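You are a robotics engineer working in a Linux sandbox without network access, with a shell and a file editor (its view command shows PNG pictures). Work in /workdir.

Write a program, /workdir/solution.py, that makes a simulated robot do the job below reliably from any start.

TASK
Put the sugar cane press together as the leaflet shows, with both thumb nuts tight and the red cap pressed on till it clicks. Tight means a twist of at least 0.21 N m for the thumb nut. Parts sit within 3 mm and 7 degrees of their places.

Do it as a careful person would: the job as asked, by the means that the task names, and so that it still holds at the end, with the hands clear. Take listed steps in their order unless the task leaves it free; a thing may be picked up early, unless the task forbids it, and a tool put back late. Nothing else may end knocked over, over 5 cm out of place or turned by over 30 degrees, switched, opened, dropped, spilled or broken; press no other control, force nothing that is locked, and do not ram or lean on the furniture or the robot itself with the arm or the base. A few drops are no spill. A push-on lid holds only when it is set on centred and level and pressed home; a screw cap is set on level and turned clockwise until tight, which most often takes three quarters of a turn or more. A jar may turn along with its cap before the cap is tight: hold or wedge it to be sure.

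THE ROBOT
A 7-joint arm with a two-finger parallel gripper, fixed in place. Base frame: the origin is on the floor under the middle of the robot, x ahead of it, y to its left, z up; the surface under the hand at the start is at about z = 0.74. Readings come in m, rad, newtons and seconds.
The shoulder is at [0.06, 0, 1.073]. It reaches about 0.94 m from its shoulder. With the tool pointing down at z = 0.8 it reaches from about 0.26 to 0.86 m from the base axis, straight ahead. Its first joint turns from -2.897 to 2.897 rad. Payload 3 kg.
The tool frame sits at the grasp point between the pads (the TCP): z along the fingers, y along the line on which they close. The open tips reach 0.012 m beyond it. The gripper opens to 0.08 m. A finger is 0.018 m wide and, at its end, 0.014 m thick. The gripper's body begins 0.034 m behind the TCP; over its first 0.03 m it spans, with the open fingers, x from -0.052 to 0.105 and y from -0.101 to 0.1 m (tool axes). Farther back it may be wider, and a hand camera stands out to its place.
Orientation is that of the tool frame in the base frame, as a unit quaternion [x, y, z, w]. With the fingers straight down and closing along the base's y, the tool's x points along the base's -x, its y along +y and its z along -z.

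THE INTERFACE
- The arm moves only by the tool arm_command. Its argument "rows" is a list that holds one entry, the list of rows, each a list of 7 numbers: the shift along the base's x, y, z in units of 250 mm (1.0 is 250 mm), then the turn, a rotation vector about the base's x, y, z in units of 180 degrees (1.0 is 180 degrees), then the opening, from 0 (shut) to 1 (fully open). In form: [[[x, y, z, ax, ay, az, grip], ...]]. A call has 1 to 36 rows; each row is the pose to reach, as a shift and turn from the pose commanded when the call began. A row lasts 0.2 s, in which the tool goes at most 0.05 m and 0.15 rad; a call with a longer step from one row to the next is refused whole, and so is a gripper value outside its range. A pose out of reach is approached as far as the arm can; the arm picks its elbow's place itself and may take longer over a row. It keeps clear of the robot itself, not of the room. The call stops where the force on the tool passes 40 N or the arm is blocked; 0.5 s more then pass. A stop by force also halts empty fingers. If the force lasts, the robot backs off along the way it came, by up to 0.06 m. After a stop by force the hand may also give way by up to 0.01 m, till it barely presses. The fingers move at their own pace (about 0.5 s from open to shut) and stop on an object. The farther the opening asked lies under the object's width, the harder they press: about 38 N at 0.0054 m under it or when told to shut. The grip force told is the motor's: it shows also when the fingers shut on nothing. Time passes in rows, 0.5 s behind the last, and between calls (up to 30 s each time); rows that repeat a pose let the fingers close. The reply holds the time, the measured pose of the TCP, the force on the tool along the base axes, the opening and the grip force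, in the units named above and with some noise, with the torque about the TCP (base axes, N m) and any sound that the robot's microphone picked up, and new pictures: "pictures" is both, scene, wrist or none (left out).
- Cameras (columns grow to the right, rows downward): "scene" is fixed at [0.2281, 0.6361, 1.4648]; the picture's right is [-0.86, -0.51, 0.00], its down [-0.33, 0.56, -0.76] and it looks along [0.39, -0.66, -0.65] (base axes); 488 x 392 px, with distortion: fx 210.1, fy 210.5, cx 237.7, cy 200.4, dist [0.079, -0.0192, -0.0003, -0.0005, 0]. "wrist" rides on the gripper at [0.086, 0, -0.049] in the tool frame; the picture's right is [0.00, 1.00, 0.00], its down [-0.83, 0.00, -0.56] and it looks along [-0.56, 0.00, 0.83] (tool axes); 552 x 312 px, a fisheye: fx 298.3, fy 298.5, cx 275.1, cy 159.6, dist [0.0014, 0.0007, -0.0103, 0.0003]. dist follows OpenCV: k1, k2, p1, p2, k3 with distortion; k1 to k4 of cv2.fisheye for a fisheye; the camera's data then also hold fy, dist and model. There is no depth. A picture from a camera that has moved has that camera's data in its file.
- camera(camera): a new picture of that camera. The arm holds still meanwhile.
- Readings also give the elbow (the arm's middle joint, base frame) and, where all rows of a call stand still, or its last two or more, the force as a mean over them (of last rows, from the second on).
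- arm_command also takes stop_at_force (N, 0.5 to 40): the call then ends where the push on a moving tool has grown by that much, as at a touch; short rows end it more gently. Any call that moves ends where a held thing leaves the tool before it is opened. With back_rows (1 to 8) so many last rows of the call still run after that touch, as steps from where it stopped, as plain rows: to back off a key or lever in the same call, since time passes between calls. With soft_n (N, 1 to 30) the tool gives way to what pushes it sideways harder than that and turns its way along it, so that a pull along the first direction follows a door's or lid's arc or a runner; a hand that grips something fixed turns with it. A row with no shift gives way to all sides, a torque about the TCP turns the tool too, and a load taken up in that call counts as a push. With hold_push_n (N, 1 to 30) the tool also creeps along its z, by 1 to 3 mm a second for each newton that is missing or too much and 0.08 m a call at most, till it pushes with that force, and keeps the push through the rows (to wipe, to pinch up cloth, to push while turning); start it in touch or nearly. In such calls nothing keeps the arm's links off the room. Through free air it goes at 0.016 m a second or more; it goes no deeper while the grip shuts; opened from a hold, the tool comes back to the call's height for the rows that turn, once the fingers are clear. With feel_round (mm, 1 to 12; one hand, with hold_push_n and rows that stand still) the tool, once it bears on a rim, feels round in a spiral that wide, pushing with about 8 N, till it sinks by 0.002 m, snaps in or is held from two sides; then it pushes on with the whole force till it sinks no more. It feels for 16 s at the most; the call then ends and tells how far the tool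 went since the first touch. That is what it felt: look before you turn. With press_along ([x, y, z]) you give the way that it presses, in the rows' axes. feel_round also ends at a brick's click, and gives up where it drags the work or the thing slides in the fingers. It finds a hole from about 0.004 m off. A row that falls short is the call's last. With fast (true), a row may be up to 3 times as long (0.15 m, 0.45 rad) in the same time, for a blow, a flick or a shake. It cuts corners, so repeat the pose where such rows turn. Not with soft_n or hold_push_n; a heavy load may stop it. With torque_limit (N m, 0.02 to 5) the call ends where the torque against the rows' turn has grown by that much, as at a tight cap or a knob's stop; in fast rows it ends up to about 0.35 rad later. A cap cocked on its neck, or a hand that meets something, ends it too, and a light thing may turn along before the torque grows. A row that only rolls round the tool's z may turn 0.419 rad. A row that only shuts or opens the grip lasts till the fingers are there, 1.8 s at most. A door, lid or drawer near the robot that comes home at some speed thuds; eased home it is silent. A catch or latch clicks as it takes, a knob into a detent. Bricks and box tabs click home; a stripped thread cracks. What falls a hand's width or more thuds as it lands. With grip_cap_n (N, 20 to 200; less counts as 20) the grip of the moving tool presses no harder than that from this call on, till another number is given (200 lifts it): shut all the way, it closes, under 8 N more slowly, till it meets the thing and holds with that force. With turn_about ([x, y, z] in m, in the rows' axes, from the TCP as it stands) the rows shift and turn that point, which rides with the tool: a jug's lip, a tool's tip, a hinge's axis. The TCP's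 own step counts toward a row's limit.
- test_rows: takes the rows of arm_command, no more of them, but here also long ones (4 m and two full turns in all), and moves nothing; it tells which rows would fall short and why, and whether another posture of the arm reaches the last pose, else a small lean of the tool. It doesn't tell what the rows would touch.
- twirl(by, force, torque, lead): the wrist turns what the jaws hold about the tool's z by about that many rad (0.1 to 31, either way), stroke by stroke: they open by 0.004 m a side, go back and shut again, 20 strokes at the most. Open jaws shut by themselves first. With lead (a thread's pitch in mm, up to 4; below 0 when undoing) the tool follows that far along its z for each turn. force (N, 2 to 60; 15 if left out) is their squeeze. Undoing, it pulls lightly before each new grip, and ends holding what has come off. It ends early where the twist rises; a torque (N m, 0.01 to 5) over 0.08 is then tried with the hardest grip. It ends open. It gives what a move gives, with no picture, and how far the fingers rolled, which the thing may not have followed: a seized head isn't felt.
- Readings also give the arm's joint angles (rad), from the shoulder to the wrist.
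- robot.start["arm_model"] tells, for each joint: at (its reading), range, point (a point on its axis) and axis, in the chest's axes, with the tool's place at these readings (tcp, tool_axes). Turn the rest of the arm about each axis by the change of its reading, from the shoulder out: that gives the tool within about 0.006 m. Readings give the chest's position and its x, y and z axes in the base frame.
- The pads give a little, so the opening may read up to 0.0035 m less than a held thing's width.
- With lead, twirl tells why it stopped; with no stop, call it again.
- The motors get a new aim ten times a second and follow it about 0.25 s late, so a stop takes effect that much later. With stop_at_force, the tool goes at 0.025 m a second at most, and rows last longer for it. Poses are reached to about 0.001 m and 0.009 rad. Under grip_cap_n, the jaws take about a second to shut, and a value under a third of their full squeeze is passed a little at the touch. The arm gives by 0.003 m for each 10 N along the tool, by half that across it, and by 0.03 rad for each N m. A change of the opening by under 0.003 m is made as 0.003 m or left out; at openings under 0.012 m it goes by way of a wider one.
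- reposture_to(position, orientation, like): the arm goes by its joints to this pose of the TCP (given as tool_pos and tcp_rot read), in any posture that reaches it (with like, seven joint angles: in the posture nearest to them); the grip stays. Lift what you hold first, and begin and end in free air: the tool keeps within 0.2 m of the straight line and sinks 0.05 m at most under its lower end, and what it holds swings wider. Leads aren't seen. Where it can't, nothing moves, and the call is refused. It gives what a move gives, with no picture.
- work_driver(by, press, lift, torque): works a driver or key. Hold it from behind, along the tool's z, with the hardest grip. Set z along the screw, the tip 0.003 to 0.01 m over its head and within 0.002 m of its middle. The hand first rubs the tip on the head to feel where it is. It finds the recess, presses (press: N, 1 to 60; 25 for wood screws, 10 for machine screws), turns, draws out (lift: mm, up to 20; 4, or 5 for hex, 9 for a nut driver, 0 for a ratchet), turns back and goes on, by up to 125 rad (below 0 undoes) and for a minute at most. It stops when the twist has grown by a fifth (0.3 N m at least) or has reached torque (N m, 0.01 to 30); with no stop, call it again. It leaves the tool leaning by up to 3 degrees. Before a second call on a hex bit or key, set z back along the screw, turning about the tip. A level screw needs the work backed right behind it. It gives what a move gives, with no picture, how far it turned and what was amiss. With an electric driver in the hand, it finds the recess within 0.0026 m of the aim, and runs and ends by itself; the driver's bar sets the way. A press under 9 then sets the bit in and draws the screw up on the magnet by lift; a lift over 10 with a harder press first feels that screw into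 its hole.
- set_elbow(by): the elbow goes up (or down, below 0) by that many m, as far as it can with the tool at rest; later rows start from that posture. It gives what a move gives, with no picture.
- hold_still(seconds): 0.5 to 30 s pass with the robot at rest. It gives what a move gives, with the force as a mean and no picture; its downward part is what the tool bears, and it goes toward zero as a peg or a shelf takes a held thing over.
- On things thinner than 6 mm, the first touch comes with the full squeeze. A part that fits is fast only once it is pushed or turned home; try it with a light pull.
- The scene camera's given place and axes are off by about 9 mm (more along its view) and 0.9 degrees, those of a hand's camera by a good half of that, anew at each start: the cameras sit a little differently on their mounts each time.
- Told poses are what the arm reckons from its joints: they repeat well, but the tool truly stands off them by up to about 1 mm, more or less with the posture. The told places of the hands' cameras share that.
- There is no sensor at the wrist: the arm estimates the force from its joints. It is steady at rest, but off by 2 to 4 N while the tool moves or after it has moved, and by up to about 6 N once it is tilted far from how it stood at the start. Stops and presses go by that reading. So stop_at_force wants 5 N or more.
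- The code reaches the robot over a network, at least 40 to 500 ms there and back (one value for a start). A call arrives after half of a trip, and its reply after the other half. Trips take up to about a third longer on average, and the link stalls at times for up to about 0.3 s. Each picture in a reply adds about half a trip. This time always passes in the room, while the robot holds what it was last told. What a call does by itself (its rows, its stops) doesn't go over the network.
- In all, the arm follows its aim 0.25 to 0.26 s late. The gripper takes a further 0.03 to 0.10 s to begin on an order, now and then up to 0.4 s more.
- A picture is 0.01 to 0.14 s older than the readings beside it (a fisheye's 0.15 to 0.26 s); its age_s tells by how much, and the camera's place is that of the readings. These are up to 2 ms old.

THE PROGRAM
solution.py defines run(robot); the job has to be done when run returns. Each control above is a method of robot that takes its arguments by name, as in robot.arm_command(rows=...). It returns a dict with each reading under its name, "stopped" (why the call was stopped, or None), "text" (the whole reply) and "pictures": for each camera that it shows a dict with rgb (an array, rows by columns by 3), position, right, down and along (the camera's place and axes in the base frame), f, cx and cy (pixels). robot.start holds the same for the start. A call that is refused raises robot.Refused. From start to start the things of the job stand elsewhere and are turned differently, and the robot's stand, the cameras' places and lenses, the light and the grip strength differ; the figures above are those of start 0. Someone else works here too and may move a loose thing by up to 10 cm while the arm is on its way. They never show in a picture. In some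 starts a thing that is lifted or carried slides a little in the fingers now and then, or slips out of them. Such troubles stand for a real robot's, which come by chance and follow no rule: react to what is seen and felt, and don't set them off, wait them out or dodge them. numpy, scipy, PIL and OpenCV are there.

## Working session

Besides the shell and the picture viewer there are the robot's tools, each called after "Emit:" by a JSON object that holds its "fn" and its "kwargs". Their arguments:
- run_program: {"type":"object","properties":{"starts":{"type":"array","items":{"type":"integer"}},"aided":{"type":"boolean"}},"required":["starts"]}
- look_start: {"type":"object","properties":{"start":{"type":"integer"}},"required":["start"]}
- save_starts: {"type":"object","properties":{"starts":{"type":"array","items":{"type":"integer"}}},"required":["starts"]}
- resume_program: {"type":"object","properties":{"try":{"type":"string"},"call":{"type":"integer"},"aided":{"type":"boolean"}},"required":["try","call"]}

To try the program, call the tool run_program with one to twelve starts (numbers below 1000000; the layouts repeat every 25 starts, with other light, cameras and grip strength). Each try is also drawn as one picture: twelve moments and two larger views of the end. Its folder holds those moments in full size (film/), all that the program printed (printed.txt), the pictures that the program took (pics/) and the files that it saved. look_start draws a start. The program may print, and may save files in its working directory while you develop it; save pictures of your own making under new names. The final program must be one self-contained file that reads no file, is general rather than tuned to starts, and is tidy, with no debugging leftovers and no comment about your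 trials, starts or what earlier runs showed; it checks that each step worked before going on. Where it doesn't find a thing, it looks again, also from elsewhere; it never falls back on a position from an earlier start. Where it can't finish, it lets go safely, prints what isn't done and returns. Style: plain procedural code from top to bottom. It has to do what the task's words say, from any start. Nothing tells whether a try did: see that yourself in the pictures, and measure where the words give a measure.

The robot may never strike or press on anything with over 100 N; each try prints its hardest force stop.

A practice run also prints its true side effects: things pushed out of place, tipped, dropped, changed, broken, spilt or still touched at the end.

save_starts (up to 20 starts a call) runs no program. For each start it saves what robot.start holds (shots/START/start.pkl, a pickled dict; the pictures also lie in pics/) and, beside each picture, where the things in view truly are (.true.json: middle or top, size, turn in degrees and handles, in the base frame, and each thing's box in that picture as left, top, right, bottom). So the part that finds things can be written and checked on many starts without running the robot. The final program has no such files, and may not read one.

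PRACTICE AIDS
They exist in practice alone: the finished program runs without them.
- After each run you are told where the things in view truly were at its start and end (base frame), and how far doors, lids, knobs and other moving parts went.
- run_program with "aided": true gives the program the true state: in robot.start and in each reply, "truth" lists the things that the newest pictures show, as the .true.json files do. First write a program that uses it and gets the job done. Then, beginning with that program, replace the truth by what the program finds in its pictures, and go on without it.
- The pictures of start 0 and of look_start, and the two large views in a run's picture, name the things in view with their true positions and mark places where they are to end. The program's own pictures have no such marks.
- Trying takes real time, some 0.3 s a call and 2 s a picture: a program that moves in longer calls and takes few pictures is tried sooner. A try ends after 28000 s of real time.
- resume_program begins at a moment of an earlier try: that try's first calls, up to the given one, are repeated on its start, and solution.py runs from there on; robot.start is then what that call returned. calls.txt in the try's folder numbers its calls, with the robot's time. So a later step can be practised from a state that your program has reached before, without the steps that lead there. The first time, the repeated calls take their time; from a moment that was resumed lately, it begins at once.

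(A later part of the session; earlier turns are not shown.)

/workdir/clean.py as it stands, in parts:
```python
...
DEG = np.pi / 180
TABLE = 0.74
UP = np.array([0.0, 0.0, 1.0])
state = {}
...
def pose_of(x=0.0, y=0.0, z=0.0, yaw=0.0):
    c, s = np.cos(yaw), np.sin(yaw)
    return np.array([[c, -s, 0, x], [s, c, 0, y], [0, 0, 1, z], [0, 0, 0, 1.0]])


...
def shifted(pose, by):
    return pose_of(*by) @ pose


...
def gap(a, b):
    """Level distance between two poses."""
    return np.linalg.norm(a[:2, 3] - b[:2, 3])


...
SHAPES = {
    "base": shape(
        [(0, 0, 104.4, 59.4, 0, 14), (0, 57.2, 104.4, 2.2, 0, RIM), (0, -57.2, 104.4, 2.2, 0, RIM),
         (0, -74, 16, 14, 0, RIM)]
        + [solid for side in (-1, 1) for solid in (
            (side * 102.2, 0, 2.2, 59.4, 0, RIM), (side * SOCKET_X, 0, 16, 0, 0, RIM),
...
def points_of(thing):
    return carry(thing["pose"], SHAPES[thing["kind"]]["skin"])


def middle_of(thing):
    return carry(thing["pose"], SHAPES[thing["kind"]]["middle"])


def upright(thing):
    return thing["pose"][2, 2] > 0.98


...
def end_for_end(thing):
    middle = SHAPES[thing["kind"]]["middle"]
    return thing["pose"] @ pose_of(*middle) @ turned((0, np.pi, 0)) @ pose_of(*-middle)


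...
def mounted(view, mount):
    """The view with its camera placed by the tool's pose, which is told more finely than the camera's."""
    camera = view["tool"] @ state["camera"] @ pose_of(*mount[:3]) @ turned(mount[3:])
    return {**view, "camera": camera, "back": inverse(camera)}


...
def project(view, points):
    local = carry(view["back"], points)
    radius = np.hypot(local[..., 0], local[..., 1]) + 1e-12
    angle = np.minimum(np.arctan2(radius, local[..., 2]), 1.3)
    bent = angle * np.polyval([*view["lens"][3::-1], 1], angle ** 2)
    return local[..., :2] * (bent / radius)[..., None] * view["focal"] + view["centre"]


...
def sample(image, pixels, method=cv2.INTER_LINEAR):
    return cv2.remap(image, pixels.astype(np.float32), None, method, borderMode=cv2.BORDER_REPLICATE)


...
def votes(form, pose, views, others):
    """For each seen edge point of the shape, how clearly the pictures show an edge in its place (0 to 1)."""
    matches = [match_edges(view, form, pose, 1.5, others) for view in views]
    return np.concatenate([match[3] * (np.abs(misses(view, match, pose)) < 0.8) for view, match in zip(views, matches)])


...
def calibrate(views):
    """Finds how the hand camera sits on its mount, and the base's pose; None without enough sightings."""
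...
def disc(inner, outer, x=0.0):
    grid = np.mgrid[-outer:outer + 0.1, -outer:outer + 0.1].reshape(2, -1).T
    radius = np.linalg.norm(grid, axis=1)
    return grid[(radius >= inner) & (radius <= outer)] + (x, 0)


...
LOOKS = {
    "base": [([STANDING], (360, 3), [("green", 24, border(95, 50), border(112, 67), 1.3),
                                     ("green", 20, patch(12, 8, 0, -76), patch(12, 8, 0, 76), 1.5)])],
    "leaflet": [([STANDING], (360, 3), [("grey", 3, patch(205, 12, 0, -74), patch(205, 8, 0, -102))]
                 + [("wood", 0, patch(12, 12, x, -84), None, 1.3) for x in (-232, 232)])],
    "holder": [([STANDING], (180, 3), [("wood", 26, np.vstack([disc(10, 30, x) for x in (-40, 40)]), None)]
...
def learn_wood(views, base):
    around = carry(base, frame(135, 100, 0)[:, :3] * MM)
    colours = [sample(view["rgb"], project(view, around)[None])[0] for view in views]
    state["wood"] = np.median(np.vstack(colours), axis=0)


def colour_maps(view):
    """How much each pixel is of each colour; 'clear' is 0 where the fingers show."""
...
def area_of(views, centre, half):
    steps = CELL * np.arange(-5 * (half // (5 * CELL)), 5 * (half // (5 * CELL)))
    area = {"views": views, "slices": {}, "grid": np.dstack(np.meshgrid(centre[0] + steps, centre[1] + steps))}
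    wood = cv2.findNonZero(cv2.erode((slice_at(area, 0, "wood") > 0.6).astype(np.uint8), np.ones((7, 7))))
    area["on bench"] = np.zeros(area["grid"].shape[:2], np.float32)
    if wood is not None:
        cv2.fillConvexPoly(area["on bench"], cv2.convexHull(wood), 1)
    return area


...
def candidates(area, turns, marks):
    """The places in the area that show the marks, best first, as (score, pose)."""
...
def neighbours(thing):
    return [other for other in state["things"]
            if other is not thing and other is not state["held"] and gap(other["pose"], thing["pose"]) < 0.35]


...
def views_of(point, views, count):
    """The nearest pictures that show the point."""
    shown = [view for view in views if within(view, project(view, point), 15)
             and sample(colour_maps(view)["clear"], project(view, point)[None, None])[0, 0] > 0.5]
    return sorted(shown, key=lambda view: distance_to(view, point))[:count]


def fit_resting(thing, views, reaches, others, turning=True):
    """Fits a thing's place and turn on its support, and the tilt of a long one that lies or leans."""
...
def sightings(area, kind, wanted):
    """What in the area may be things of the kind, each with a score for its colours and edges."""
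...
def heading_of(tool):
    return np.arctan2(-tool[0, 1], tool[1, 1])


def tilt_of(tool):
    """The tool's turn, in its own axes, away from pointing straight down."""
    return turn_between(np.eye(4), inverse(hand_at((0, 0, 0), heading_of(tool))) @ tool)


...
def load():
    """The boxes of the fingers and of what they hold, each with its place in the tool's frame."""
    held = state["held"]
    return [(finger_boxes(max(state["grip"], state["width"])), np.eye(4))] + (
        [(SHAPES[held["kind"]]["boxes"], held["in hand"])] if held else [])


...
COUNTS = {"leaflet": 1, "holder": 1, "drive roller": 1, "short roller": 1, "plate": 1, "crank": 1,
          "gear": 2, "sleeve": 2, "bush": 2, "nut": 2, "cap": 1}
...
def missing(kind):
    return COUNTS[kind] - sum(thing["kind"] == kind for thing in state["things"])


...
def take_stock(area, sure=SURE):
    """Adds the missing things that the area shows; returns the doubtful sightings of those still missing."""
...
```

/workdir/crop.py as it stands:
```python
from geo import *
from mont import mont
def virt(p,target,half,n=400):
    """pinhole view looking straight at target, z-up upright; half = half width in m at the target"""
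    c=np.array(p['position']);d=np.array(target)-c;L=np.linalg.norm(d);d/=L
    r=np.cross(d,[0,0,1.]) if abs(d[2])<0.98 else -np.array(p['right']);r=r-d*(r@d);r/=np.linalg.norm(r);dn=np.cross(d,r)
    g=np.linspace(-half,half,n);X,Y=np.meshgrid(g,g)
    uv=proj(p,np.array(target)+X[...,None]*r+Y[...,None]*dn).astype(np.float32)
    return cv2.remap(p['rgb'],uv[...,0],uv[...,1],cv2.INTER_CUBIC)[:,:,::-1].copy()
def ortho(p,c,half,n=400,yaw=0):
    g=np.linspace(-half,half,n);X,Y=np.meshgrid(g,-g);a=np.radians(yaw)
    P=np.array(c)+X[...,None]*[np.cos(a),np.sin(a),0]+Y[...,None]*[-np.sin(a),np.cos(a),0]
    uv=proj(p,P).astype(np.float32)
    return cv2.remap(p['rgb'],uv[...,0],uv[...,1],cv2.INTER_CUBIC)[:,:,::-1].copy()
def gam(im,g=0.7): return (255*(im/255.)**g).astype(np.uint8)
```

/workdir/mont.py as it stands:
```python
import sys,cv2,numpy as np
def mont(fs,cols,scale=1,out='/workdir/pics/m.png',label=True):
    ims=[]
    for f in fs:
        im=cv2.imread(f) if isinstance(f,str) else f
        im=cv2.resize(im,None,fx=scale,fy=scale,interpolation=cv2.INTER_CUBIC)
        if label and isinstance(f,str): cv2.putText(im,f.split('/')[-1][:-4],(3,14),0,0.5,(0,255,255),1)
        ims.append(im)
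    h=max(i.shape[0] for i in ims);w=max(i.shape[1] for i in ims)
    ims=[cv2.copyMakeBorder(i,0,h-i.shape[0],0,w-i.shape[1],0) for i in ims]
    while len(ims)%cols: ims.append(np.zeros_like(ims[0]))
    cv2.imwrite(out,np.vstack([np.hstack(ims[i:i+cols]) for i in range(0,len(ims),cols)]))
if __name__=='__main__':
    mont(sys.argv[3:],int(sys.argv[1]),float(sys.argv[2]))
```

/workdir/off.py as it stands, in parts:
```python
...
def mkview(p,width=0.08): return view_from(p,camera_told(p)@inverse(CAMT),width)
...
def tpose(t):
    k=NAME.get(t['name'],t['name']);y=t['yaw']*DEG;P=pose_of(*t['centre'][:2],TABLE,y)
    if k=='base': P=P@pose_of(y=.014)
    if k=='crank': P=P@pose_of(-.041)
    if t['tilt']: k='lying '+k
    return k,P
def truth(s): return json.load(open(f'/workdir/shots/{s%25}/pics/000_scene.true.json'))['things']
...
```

View /workdir/pics/m.png

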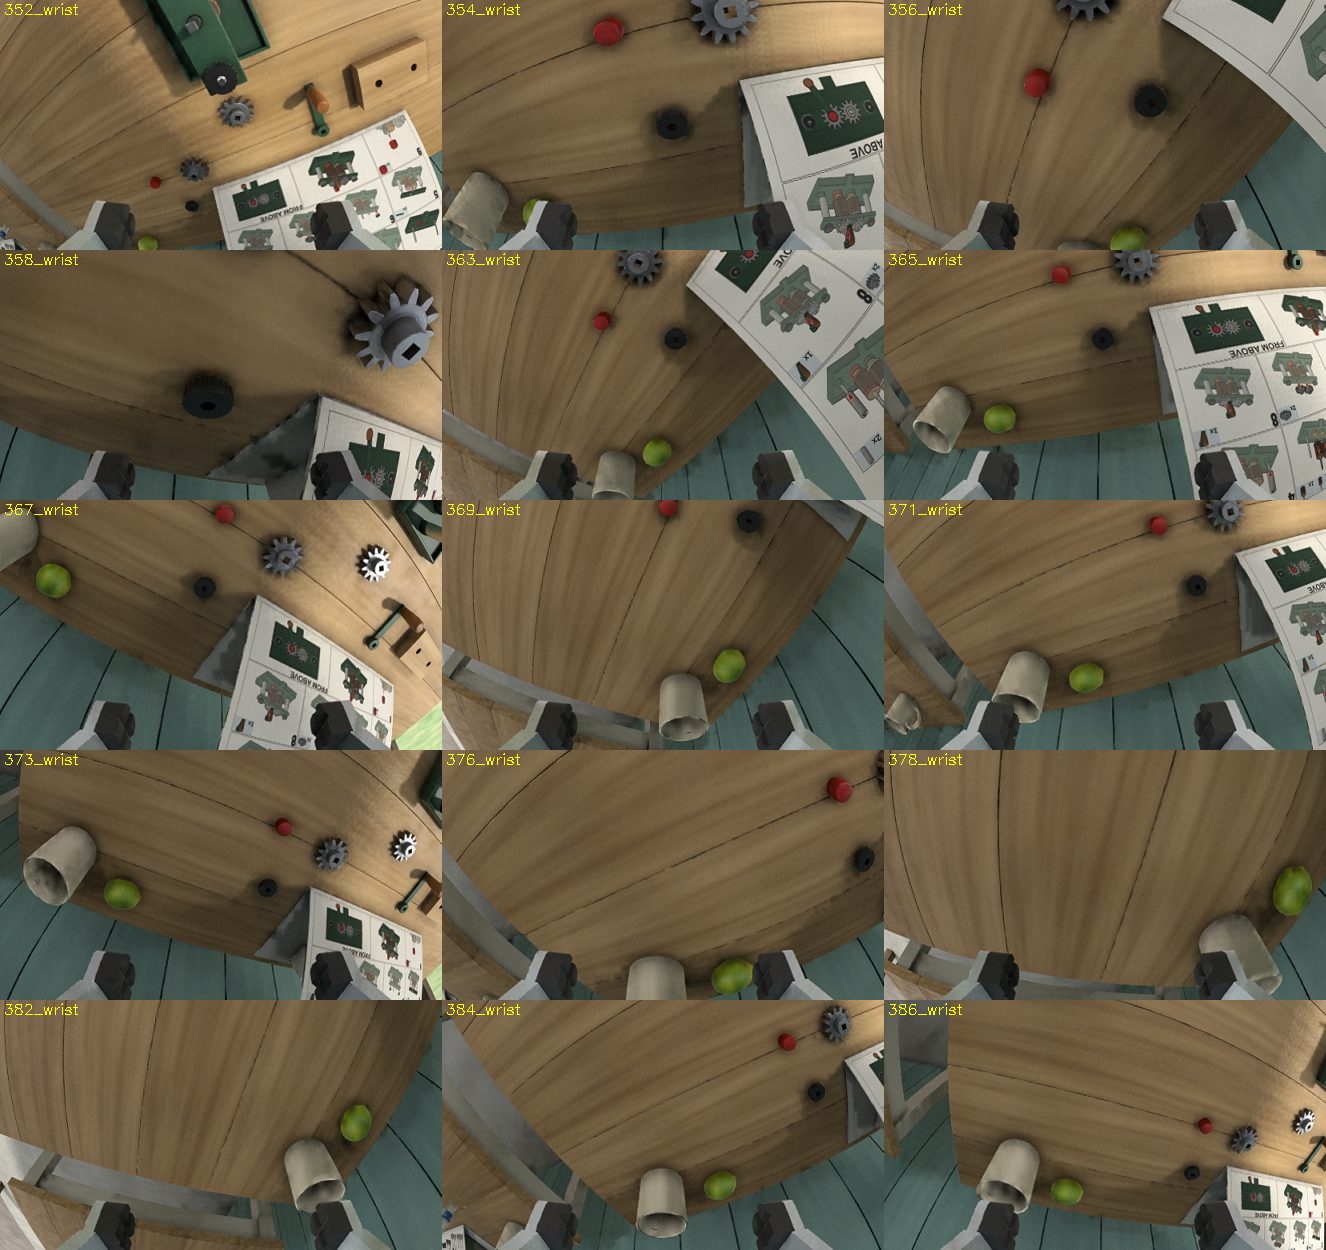

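```bash
cd /workdir && cat runs/046_start169/pics/354_wrist.json; echo; cat > replay.py <<'E'
from off import *
import os
def pic(run,n):
    f=f'runs/{run}/pics/{n:03d}_wrist';d=json.load(open(f+'.json'));d['rgb']=cv2.imread(f+'.png')[:,:,::-1]
    d.setdefault('f',d.get('fx'));return d
def nums(run): return sorted(int(os.path.basename(f)[:3]) for f in glob.glob(f'runs/{run}/pics/*wrist.png'))
def setup(run):
    f=f'pics/setup_{run}.pkl';N=nums(run)[1:21]
    if os.path.exists(f): state.update(pickle.load(open(f,'rb')))
    else:
        state['mount']=np.zeros(6);V=[mkview(pic(run,n)) for n in N[1:]]
        base=calibrate(V[::-1]);V=[mounted(v,state['mount']) for v in V];learn_wood(V[:4],base)
        state['base']={"kind":"base","pose":base,"seat":np.eye(4)};state['things']=[state['base']]
        pickle.dump({k:state[k] for k in('mount','wood','base','things')},open(f,'wb'))
    return [mkview(pic(run,n)) for n in N[1:]]
def show(t): return f"{t['kind']} {middle_of(t)*1000-(0,0,740)} up {t['pose'][2,2]:.2f} agree {t['agree']:.2f} score {t.get('score',0):.2f} ev {t.get('evidence',0):.0f}"
E
cat > t33.py <<'E'
from replay import *
run='046_start169';V=setup(run);print(state['mount']*1000,state['wood'])
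area=area_of(V,state['base']['pose'][:2,3],.64);d=take_stock(area)
for t in state['things'][1:]: print(show(t))
for t in d: print('doubt',show(t))
pickle.dump(state['things'],open('pics/things169.pkl','wb'))
state['things']=[t for t in state['things'] if t['kind']!='nut']
W=lambda *n:[mkview(pic(run,k)) for k in n]
for ns in ((354,),(354,356),(354,356,358),(358,),(363,365,367)):
    for flip in (0,1):
        t={'kind':'nut','pose':pose_of(.875,-.213,TABLE)}
        if flip: t['pose']=end_for_end(t);t['pose']=shifted(t['pose'],UP*(TABLE-points_of(t)[:,2].min()))
        fit_resting(t,W(*ns),(6,4,2.5,1.5),neighbours(t));a=votes(SHAPES['nut'],t['pose'],W(*ns),[]);t['evidence']=(a-.3).sum();print(ns,show(t))
for ns,c in (((363,365,367),(.875,-.213)),((369,371,373),(.9,-.4)),((382,384,386),(.85,-.45))):
    area=area_of(W(*ns),c,.22);print(ns)
    for sc,p in islice(candidates(area,*LOOKS['nut'][0][1:]),6): print('  cand',round(sc,2),p[:2,3])
    for t in sightings(area,'nut',1): print('  ',show(t))
E
python3 t33.py
```

```text
{"position": [0.7526, -0.1907, 0.9373], "right": [0.246, 0.9693, -0.0002], "down": [0.8026, -0.2036, 0.5606], "along": [0.5434, -0.138, -0.8281], "f": 298.3, "cx": 275.1, "cy": 159.6, "fy": 298.5, "dist": [0.0014, 0.0007, -0.0103, 0.0003], "model": "fisheye", "age_s": 0.249}
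[-1.34 -0.01  3.99 -5.84  2.01  0.3 ] [170.61 138.56  92.93]
leaflet [965.53  62.43  73.07] up 1.00 agree 0.82 score 0.82 ev 334
holder [749.3  244.77  13.  ] up 1.00 agree 0.92 score 0.92 ev 757
drive roller [769.25 373.32  48.75] up 1.00 agree 0.83 score 0.74 ev 941
short roller [623.02 218.29  47.78] up 1.00 agree 0.69 score 0.65 ev 633
plate [ 646.75 -218.32    6.  ] up 1.00 agree 0.89 score 0.88 ev 856
crank [748.52  91.07  21.96] up 1.00 agree 0.74 score 0.74 ev 397
gear [ 783.43 -150.37    7.98] up 1.00 agree 0.81 score 0.80 ev 596
gear [705.69 -26.44   7.98] up 1.00 agree 0.81 score 0.80 ev 605
sleeve [674.38 275.21  36.  ] up 1.00 agree 0.81 score 0.81 ev 388
sleeve [572.37 122.46  36.  ] up 1.00 agree 0.80 score 0.80 ev 385
bush [586.39 281.39  12.52] up 1.00 agree 0.83 score 0.73 ev 330
bush [528.88 363.68  12.52] up 1.00 agree 0.77 score 0.68 ev 288
nut [ 785.02 -295.75    8.76] up 1.00 agree 0.83 score 0.74 ev 290
cap [ 778.82 -241.94    8.  ] up 1.00 agree 0.91 score 0.89 ev 241
doubt nut [ 924.73 -470.91   12.54] up 0.73 agree 0.47 score 0.38 ev 97
doubt nut [ 957.49 -376.71   12.54] up 0.73 agree 0.43 score 0.35 ev 68
doubt nut [772.02 163.57  14.28] up -0.00 agree 0.44 score 0.35 ev 57
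doubt nut [768.83 336.49  12.54] up 0.73 agree 0.39 score 0.34 ev 47
doubt nut [ 938.84 -423.33   12.54] up 0.73 agree 0.40 score 0.32 ev 61
(354,) nut [ 875.03 -213.87    8.76] up 1.00 agree 0.67 score 0.00 ev 49
(354,) nut [ 875.53 -213.85    6.24] up -1.00 agree 0.32 score 0.00 ev 5
(354, 356) nut [ 874.9  -213.86    8.76] up 1.00 agree 0.70 score 0.00 ev 99
(354, 356) nut [ 875.29 -214.24    6.24] up -1.00 agree 0.28 score 0.00 ev -3
(354, 356, 358) nut [ 874.77 -213.78    8.76] up 1.00 agree 0.71 score 0.00 ev 152
(354, 356, 358) nut [ 874.74 -213.73    6.24] up -1.00 agree 0.33 score 0.00 ev 15
(358,) nut [ 874.64 -213.72    8.76] up 1.00 agree 0.72 score 0.00 ev 60
(358,) nut [ 874.59 -213.71    6.24] up -1.00 agree 0.31 score 0.00 ev 4
(363, 365, 367) nut [ 874.8  -213.93    8.76] up 1.00 agree 0.71 score 0.00 ev 147
(363, 365, 367) nut [ 875.71 -214.16    6.24] up -1.00 agree 0.32 score 0.00 ev 11
(363, 365, 367)
  cand 0.62 [ 0.79 -0.18]
  cand 0.62 [ 0.86 -0.16]
  cand 0.61 [ 0.93 -0.43]
  cand 0.51 [ 0.96 -0.38]
  cand 0.48 [ 0.86 -0.22]
  cand 0.45 [ 0.94 -0.4 ]
   nut [ 963.55 -384.97   12.54] up 0.73 agree 0.40 score 0.33 ev 44
   nut [ 866.03 -213.63   14.3 ] up 0.00 agree 0.35 score 0.28 ev 25
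   nut [ 859.55 -146.28   14.28] up -0.00 agree 0.32 score 0.28 ev 10
   nut [ 936.37 -408.07   12.54] up 0.73 agree 0.34 score 0.27 ev 19
   nut [ 931.85 -423.47    8.76] up 1.00 agree 0.28 score 0.24 ev -5
(369, 371, 373)
  cand 0.61 [ 0.89 -0.48]
  cand 0.53 [ 0.96 -0.38]
  cand 0.51 [ 0.86 -0.22]
  cand 0.5 [ 0.93 -0.42]
  cand 0.49 [ 0.92 -0.47]
  cand 0.48 [ 0.88 -0.51]
   nut [ 871.38 -217.31   14.3 ] up 0.00 agree 0.45 score 0.37 ev 67
   nut [ 885.22 -483.18   12.54] up 0.73 agree 0.41 score 0.35 ev 48
   nut [ 926.64 -464.48   14.3 ] up 0.00 agree 0.32 score 0.26 ev 13
   nut [ 937.96 -414.15   12.54] up 0.73 agree 0.31 score 0.25 ev 7
   nut [ 964.84 -392.53   14.3 ] up 0.00 agree 0.28 score 0.23 ev -7
(382, 384, 386)
  cand 0.58 [ 0.88 -0.49]
  cand 0.52 [ 0.97 -0.38]
  cand 0.51 [ 0.93 -0.44]
  cand 0.49 [ 0.92 -0.57]
  cand 0.48 [ 0.92 -0.47]
  cand 0.47 [ 0.88 -0.52]
   nut [ 879.77 -489.78   12.54] up 0.73 agree 0.36 score 0.30 ev 28
   nut [ 917.89 -575.68   12.54] up 0.73 agree 0.33 score 0.27 ev 20
   nut [ 927.99 -471.58   14.3 ] up 0.00 agree 0.33 score 0.26 ev 15
   nut [ 976.85 -383.7    14.3 ] up 0.00 agree 0.32 score 0.26 ev 11
   nut [ 939.5  -436.81   12.54] up 0.73 agree 0.31 score 0.25 ev 7
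```

```bash
cd /workdir && cat > t34.py <<'E'
from replay import *
def bare(t,views):
    vs=views_of(middle_of(t),views,4)
    return np.mean([sample(colour_maps(v)['wood'],project(v,points_of(t))[None]) for v in vs])
out=[]
for run in sys.argv[2:]:
    try: V=setup(run)
    except Exception as e: print(run,'setup failed',e);continue
    st=int(run.split('start')[1]);T=[tpose(t) for t in truth(st)]
    t0=time.time();area=area_of(V,state['base']['pose'][:2,3],.64);d=take_stock(area)
    for t in state['things'][1:]+d:
        err=min([gap(t['pose'],p) if upright(t) else np.linalg.norm(middle_of(t)[:2]-p[:2,3]) for k,p in T if k.endswith(t['kind'])],default=9)
        out.append(dict(run=run,kind=t['kind'],up=t['pose'][2,2],agree=t['agree'],score=t['score'],bare=bare(t,V),err=err,doubt=any(t is x for x in d),at=middle_of(t)))
    print(run,round(time.time()-t0),[k for k in COUNTS if missing(k)],flush=True)
pickle.dump(out,open(sys.argv[1],'wb'))
E
R=$(ls runs | grep -E '^(040|043|044|046)_'); A=$(echo "$R" | awk 'NR%2'); B=$(echo "$R" | awk 'NR%2==0')
export OMP_NUM_THREADS=1 OPENBLAS_NUM_THREADS=1; (timeout 560 python3 t34.py pics/sa.pkl $A > t34a.out 2>&1 &) ; timeout 560 python3 t34.py pics/sb.pkl $B > t34b.out 2>&1; sleep 10; cat t34a.out t34b.out | sed 's/_start/:/' | tr '\n' ';'
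```

```text
040:125 42 [];040:127 35 [];040:129 80 [];040:131 34 [];040:133 32 [];040:135 64 [];043:133 30 [];043:137 75 ['drive roller'];043:139 31 [];043:141 31 [];043:143 68 [];040:126 37 [];040:128 35 [];040:130 33 [];040:132 33 [];040:134 35 [];040:149 47 [];043:136 83 [];043:138 55 [];043:140 31 [];043:142 56 [];043:144 35 [];043:146 33 [];
```

```bash
cd /workdir && mkdir -p stock && python3 - <<'E'
s=open('t34.py').read()
s=s.replace("out=[]\nfor run in sys.argv[2:]:\n","os.makedirs(sys.argv[1],exist_ok=True)\nfor run in sys.argv[2:]:\n    out=[]\n").replace("flush=True)\npickle.dump(out,open(sys.argv[1],'wb'))","flush=True);pickle.dump(out,open(f'{sys.argv[1]}/{run}.pkl','wb'))")
s=s.replace("at=middle_of(t))","at=middle_of(t),pose=t['pose'])")
open('t34.py','w').write(s)
E
R=$(ls runs | grep -E '^(044|046)_'); A=$(echo "$R" | awk 'NR%2'); B=$(echo "$R" | awk 'NR%2==0')
export OMP_NUM_THREADS=1 OPENBLAS_NUM_THREADS=1; nohup python3 t34.py stock/old $A > t34a.out 2>&1 &
export OMP_NUM_THREADS=1 OPENBLAS_NUM_THREADS=1; cd /workdir; R=$(ls runs | grep -E '^(044|046)_'); B=$(echo "$R" | awk 'NR%2==0'); nohup python3 t34.py stock/old $B > t34b.out 2>&1 &
cd /workdir; cat > t35.py <<'E'
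from replay import *
run='046_start169';setup(run);ims=[]
for n in (365,371,384):
    v=mkview(pic(run,n));c=colour_maps(v)
    ims+=[gam(np.clip(v['rgb'],0,255).astype(np.uint8))[:,:,::-1],np.dstack([c['black'],c['wood'],c['black']*0]).__mul__(255).astype(np.uint8)]
    for name,p in (('nut',(.875,-.213,.753)),('wood',(.85,-.24,.74)),('wood2',(.90,-.22,.74)),('wood3',(.93,-.3,.74))):
        rgb=sample(v['rgb'],project(v,np.array(p)+[[.008,0,0]])[None])[0,0];l=np.log((rgb+4)/(state['wood']+4));print(n,name,rgb,l[0]-l[1],l[1]-l[2],l[1])
mont(ims,2,1)
E
python3 t35.py; cat runs/046_start165/calls.txt | grep -n -v -E "arm_command$|twirl$"; awk '{d=$2-p; p=$2; if (d>6 && $4!="twirl") printf "%s %s (%.0f) %s; ", $1,$2,d,$4}' runs/046_start165/calls.txt; ls runs/046_start165/film
```

```text
365 nut [20.47 23.41 22.59] -0.31615007 -0.35532093 -1.6487318
365 wood [97.81 81.45 55.9 ] -0.027568638 -0.030471385 -0.511832
365 wood2 [67.13 56.13 38.61] -0.03482777 -0.041419744 -0.8632118
365 wood3 [96.62 80.64 54.77] -0.029850125 -0.020959675 -0.52135885
371 nut [22.32 24.45 23.78] -0.2804613 -0.36211693 -1.6116134
371 wood [106.1   86.74  60.24] -0.009389639 -0.040367335 -0.45174032
371 wood2 [62.68 52.05 35.63] -0.029045582 -0.0391497 -0.9336135
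371 wood3 [99.1  82.99 56.84] -0.032759935 -0.028269798 -0.49402508
384 nut [19.31 21.83 21.45] -0.30536819 -0.37093425 -1.7081578
384 wood [98.83 82.36 56.05] -0.028168142 -0.022568583 -0.5012874
384 wood2 [62.46 52.35 35.19] -0.03772992 -0.02268064 -0.92818356
384 wood3 [93.69 78.61 54.02] -0.03514898 -0.032375693 -0.54559815
177:177 392.8 s reposture_to
42 115.0 (31) arm_command; 97 225.7 (6) arm_command; 326 1047.2 (6) arm_command; 341 1080.3 (7) arm_command; 368 1132.8 (6) arm_command; 377 1153.4 (6) arm_command; 380 1171.0 (14) arm_command; 00_0s.png
01_39s.png
02_78s.png
03_129s.png
04_183s.png
05_257s.png
06_362s.png
07_529s.png
08_796s.png
09_931s.png
10_1087s.png
11_1227s.png
```

View /workdir/pics/m.png

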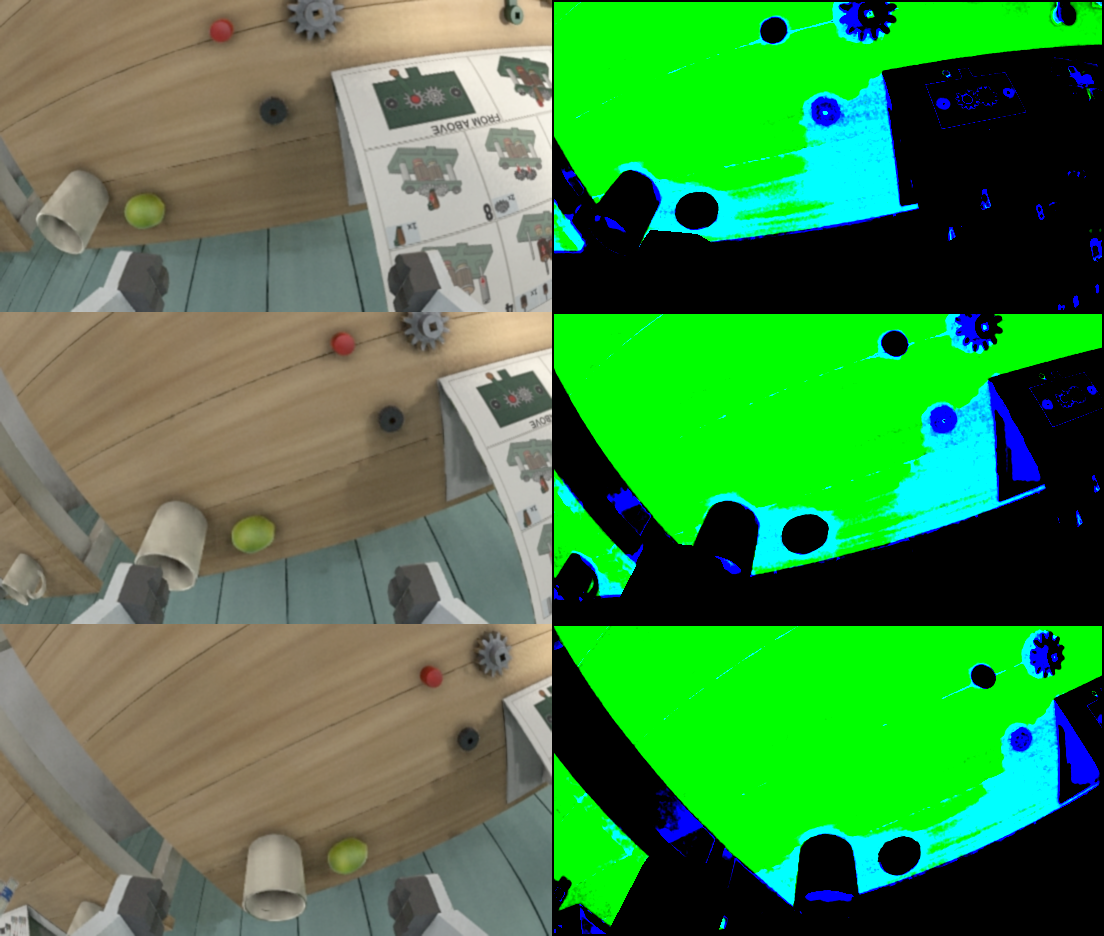

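```bash
cd /workdir && cat > t36.py <<'E'
from replay import *
for f in sorted(glob.glob('pics/setup_*.pkl')):
    run=f[11:-4];V=setup(run);st=int(run.split('start')[1]);line=''
    for k,p in map(tpose,truth(st)):
        if k!='nut': continue
        vs=views_of(p[:3,3],V,20);a=area_of(vs,p[:2,3],.05)
        for v in vs:
            c=colour_maps(v);c['b2']=c['black']*(1-c['wood'])
        r=[]
        for col in ('black','b2'):
            a['on bench'][:]=1
            sc,q=next(candidates(a,(1,1),[(col,12,disc(0,12),disc(20,27))]),(0,pose_of()));r.append(f"{sc:.2f}/{gap(q,p)*1000:.0f}")
        line+='  '+' '.join(r)
    print(run[4:].replace('start',''),line,end=' | ')
E
OMP_NUM_THREADS=1 python3 t36.py; echo; cat t34a.out t34b.out | sed 's/_start/:/' | tr '\n' ';'
```

```text
125   0.79/4 0.77/3  0.89/3 0.89/3 | 126   0.91/4 0.98/0  0.93/2 0.97/0 | 127   0.90/4 0.90/3  0.66/3 0.66/3 | 128   0.92/3 0.95/0  0.89/3 0.90/0 | 129   0.97/4 0.98/4  0.60/5 0.78/2 | 130   0.91/0 0.92/0  0.76/3 0.76/0 | 131   0.96/2 0.97/0  0.97/4 0.97/0 | 132   0.92/2 0.98/2  0.96/3 0.97/0 | 133   0.98/4 0.99/0  0.99/2 0.99/2 | 134   0.97/3 0.98/0  0.83/3 0.91/0 | 135   0.98/2 0.99/0  0.97/0 0.98/0 | 149   0.93/4 0.94/2  0.96/4 0.97/0 | 133   0.97/4 0.99/3  0.98/2 0.98/2 | 136   0.84/3 0.85/3  0.96/4 0.96/0 | 137   0.92/0 0.98/0  0.94/0 0.96/0 | 138   0.98/0 0.99/0  0.92/2 0.93/0 | 139   0.87/3 0.87/3  0.93/2 0.95/0 | 140   0.94/3 0.96/0  0.91/2 0.91/2 | 141   0.97/2 0.98/0  0.96/4 0.98/0 | 142   0.98/3 0.98/0  0.99/3 0.99/0 | 143   0.46/4 0.47/4  0.97/3 0.96/0 | 144   0.98/2 0.98/0  0.77/0 0.91/2 | 145   0.99/0 0.98/0  0.94/2 0.95/0 | 146   0.97/0 0.98/0  0.92/2 0.99/0 | 150   0.75/0 0.74/0  0.90/3 0.92/0 | 151   0.94/2 0.99/0  0.97/2 0.98/0 | 169   0.68/5 0.93/2  0.46/16 0.73/0 | 
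```

```bash
cd /workdir && ls runs | sed 's/_start.*//' | sort | uniq -c | tail -24 | tr '\n' ' '; sed -i "s#^for f in sorted(glob.glob('pics/setup_\*.pkl')):#for run in sys.argv[1:]:#; s#run=f\[11:-4\];V=setup(run);#V=setup(run);#" t36.py; R=$(ls runs | grep -E '^(03[3-9]|044|046)_' | while read r; do n=$(ls runs/$r/pics 2>/dev/null | grep -c wrist.png); [ $n -gt 60 ] && echo $r; done | sort -t t -k3,3n -u); echo $R | wc -w; OMP_NUM_THREADS=1 timeout 500 python3 t36.py $R 2>&1 | tail -5; echo; cat t34a.out t34b.out | sed 's/_start/:/' | tr '\n' ';'
```

```text
      1 023       2 024       2 025       6 026       8 027       4 028       1 029       1 030       1 031       1 032      12 033       4 034       1 035       1 036       1 037      12 038       2 039      12 040       6 041       4 042      12 043      12 044       1 045      12 046 52
18   0.49/5 0.48/3  0.95/4 0.94/0 | 19   0.98/2 0.98/0  0.84/0 0.90/0 | 20   0.96/3 0.99/0  0.90/3 0.99/4 | 21   0.78/0 0.77/0  0.94/2 0.96/0 | 100   0.77/3 0.76/3  0.88/3 0.88/3 | 101   0.94/2 0.99/0  0.91/2 0.94/0 | 102   0.95/3 0.97/3  0.81/4 0.81/4 | 103   0.97/0 0.98/0  0.92/0 0.91/0 | 104   0.97/0 0.98/0  0.62/5 0.82/2 | 105   0.91/0 0.92/0  0.69/3 0.68/3 | 106   0.96/2 0.97/0  0.98/3 0.97/3 | 107   0.91/2 0.97/0  0.98/3 0.98/0 | 108   0.97/2 0.99/3  0.97/3 0.98/3 | 109   0.96/0 0.97/0  0.87/3 0.93/0 | 110   0.97/2 0.99/0  0.98/0 0.98/0 | 111   0.88/4 0.88/3  0.95/4 0.97/0 | 112   0.92/4 0.98/0  0.95/2 0.96/0 | 113   0.91/3 0.90/0  0.92/2 0.94/0 | 115   0.96/3 0.97/3  0.89/2 0.87/0 | 116   0.92/0 0.93/0  0.96/3 0.97/0 | 117   0.98/0 0.98/0  0.98/3 0.98/0 | 118   0.51/4 0.51/4  0.95/2 0.95/3 | 119   0.91/5 0.93/2  0.49/9 0.74/0 | 120   0.98/0 0.98/0  0.92/3 0.91/0 | 121   0.81/0 0.80/0  0.94/2 0.98/0 | 122   0.97/3 0.97/0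  0.92/4 0.92/3 | 123   0.97/0 0.97/0  0.56/5 0.67/2 | 124   0.96/0 0.98/0  0.98/3 0.95/0 | 150   0.75/0 0.74/0  0.90/3 0.92/0 | 151   0.94/2 0.99/0  0.97/2 0.98/0 | 152   0.89/0 0.91/0  0.74/4 0.73/0 | 153   0.93/2 0.95/2  0.95/0 0.95/0 | 154   0.93/3 0.94/0  0.58/4 0.66/4 | 155   0.89/3 0.91/3  0.70/3 0.70/0 | 156   0.99/2 0.98/0  0.99/0 0.96/0 | 157   0.89/4 0.96/0  0.74/4 0.97/0 | 158   0.95/2 0.96/0  0.97/3 0.98/3 | 159   0.98/0 0.99/0  0.81/0 0.91/0 | 160   0.97/2 0.98/0  0.97/3 0.96/3 | 161   0.91/3 0.89/0  0.96/2 0.98/0 | 162   0.88/2 0.96/0  0.92/4 0.93/3 | 163   0.98/0 0.97/0  0.96/2 0.96/3 | 164   0.90/4 0.89/3  0.96/2 0.97/0 | 165   0.96/4 0.96/3  0.86/2 0.84/2 | 166   0.95/3 0.95/3  0.93/4 0.93/3 | 167   0.98/4 0.98/2  0.99/3 0.98/4 | 168   0.55/3 0.56/3  0.97/4 0.98/0 | 169   0.68/5 0.93/2  0.46/16 0.73/0 | 170   0.82/4 0.83/3  0.92/3 0.92/3 | 171   0.85/3 0.84/3  0.95/2 0.98/0 | 172   0.98/3 0.98/3  0.97/4 0.97/3 | 174   0.88/4 0.89/0  0.94/3 0.94/0 | 
044:150 52 [];044:152 51 [];044:154 43 [];044:156 52 [];044:151 169 [];
```

```bash
cd /workdir && P=runs/046_start165/pics; ls $P | grep wrist.png | cut -c1-3 | tr '\n' ' '; echo; sed -n 150,200p runs/046_start165/calls.txt | cut -d' ' -f1,2,4 | sed 's/ arm_command//' | tr '\n' ';'; echo; python3 - <<'E'
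from replay import *
run='046_start165'
for n in nums(run):
    if 165<n<235:
        v=mkview(pic(run,n));t=v['tool'];print(n,t[:3,3]*1000-(0,0,740),round(heading_of(t)/DEG),np.round(tilt_of(t)/DEG))
E
```

```text
000 002 006 009 012 015 018 020 023 025 028 031 033 036 038 041 043 046 048 051 054 057 059 066 069 077 080 083 088 091 098 101 103 109 111 118 121 123 131 135 142 145 147 153 155 164 166 168 174 177 184 186 188 193 195 198 200 202 207 214 221 223 225 228 230 235 237 239 242 248 250 252 260 262 296 298 300 307 309 347 349 351 353 358 363 365 367 369 376 379 385 387 389 391 394 400 402 408 410 412 419 422 429 432 434 439 441 448 450 456 458 465 
150 328.9;151 330.6;152 331.9;153 336.6;154 337.9;155 340.1;156 341.4;157 343.0;158 346.5;159 351.1;160 352.3;161 356.4;162 357.7;163 361.8;164 363.1;165 367.1;166 368.4;167 371.1;168 372.3;169 374.2;170 375.8;171 377.0;172 378.5;173 379.7;174 381.5;175 385.3;176 388.2;177 392.8 reposture_to;178 396.6;179 397.9;180 399.6;181 401.6;182 403.0;183 404.7;184 409.0;185 410.3;186 414.5;187 415.7;188 419.8;189 421.1;190 426.6;191 427.9;192 429.8;193 431.0;194 432.9;195 434.4;196 435.6;197 437.1;198 438.4;199 443.8;200 445.0;
166 [601.18 257.88 189.84] 24 [0. 0. 0.]
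168 [600.98 257.57 109.77] 70 [-0. -0.  0.]
174 [601.18 257.87  72.85] 70 [-0. -0.  0.]
177 [649.88 -30.46 227.25] -60 [ 0. -1. -0.]
184 [650.35 -28.97 224.7 ] -60 [-0. -0.  0.]
186 [379.74 -49.86 131.7 ] 42 [-0. -0.  0.]
188 [382.71 -48.89  51.16] 42 [0. 0. 0.]
193 [366.11 -26.13 252.53] -79 [-0. -0.  0.]
195 [341.72 -69.92 252.83] 21 [-0.  0. -0.]
198 [387.44 -88.18 253.27] 121 [0. 0. 0.]
200 [ 338.86 -105.67  131.76] 43 [0. 0. 0.]
202 [ 341.95 -104.63   50.43] 42 [ 0. -0. -0.]
207 [ 341.8  -104.14   13.62] 42 [ 0. -0. -0.]
214 [ 467.17 -267.52   44.95] 0 [-0.  0. -0.]
221 [341.26 -71.39 253.25] -87 [ 0. -0. -0.]
223 [ 310.35 -111.22  252.74] 13 [0. 1. 0.]
225 [ 354.09 -135.18  252.63] 113 [-0. -0.  0.]
228 [ 465.7  -266.94  131.89] 1 [0. 0. 0.]
230 [ 468.37 -266.91   50.9 ] 1 [-0. -0.  0.]
```

```bash
cd /workdir && sleep 420; cat t34a.out t34b.out | sed 's/_start/:/' | tr '\n' ';'; echo; cat > t37.py <<'E'
import pickle,glob,sys,numpy as np
O=[o for f in sorted(glob.glob(f'stock/{sys.argv[1]}/*.pkl')) for o in pickle.load(open(f,'rb'))]
for k in sorted({o['kind'] for o in O}):
    r=[o for o in O if o['kind']==k and not o['doubt']]
    print(k,len(r),'score min %.2f'%min(o['score'] for o in r),'bare',np.round(np.percentile([o['bare'] for o in r],[0,50,90,100]),2),'maxerr %.3f'%max(o['err'] for o in r))
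for o in O:
    if o['doubt'] or (o['err']>.02 and o['kind'] not in('holder','leaflet','crank')): print(o['run'][4:],o['kind'],'doubt' if o['doubt'] else 'TAKEN','up %.2f score %.2f bare %.2f err %.3f'%(o['up'],o['score'],o['bare'],o['err']))
E
python3 t37.py old | head -70
```

```text
044:150 52 [];044:152 51 [];044:154 43 [];044:156 52 [];044:158 37 [];044:160 60 [];046:162 30 [];046:164 29 [];046:166 73 [];046:168 58 [];046:170 52 [];046:172 32 [];044:151 169 [];044:153 98 [];044:155 26 [];044:157 30 [];044:159 30 [];044:161 29 [];046:163 32 [];046:165 23 [];046:167 26 [];046:169 37 ['nut'];046:171 28 [];046:174 42 [];
bush 48 score min 0.54 bare [0.01 0.04 0.07 0.11] maxerr 0.002
cap 24 score min 0.70 bare [0.   0.   0.01 0.01] maxerr 0.002
crank 24 score min 0.68 bare [0.07 0.1  0.13 0.14] maxerr 0.002
drive roller 24 score min 0.52 bare [0.09 0.16 0.2  0.24] maxerr 0.021
gear 48 score min 0.68 bare [0.15 0.24 0.27 0.29] maxerr 0.002
holder 24 score min 0.68 bare [0.72 0.89 0.98 1.  ] maxerr 9.000
leaflet 24 score min 0.58 bare [0.01 0.02 0.02 0.02] maxerr 9.000
nut 47 score min 0.67 bare [0.11 0.2  0.27 0.3 ] maxerr 0.002
plate 24 score min 0.69 bare [0.01 0.03 0.04 0.05] maxerr 0.002
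short roller 24 score min 0.51 bare [0.18 0.25 0.29 0.36] maxerr 0.010
sleeve 48 score min 0.54 bare [0.54 0.65 0.71 0.75] maxerr 0.002
start169 nut doubt up 0.73 score 0.38 bare 0.60 err 0.224
start169 nut doubt up 0.73 score 0.35 bare 0.91 err 0.183
start169 nut doubt up -0.00 score 0.35 bare 0.95 err 0.390
start169 nut doubt up 0.73 score 0.34 bare 0.94 err 0.560
start169 nut doubt up 0.73 score 0.32 bare 0.59 err 0.200
start174 drive roller TAKEN up 0.00 score 0.65 bare 0.13 err 0.021
```

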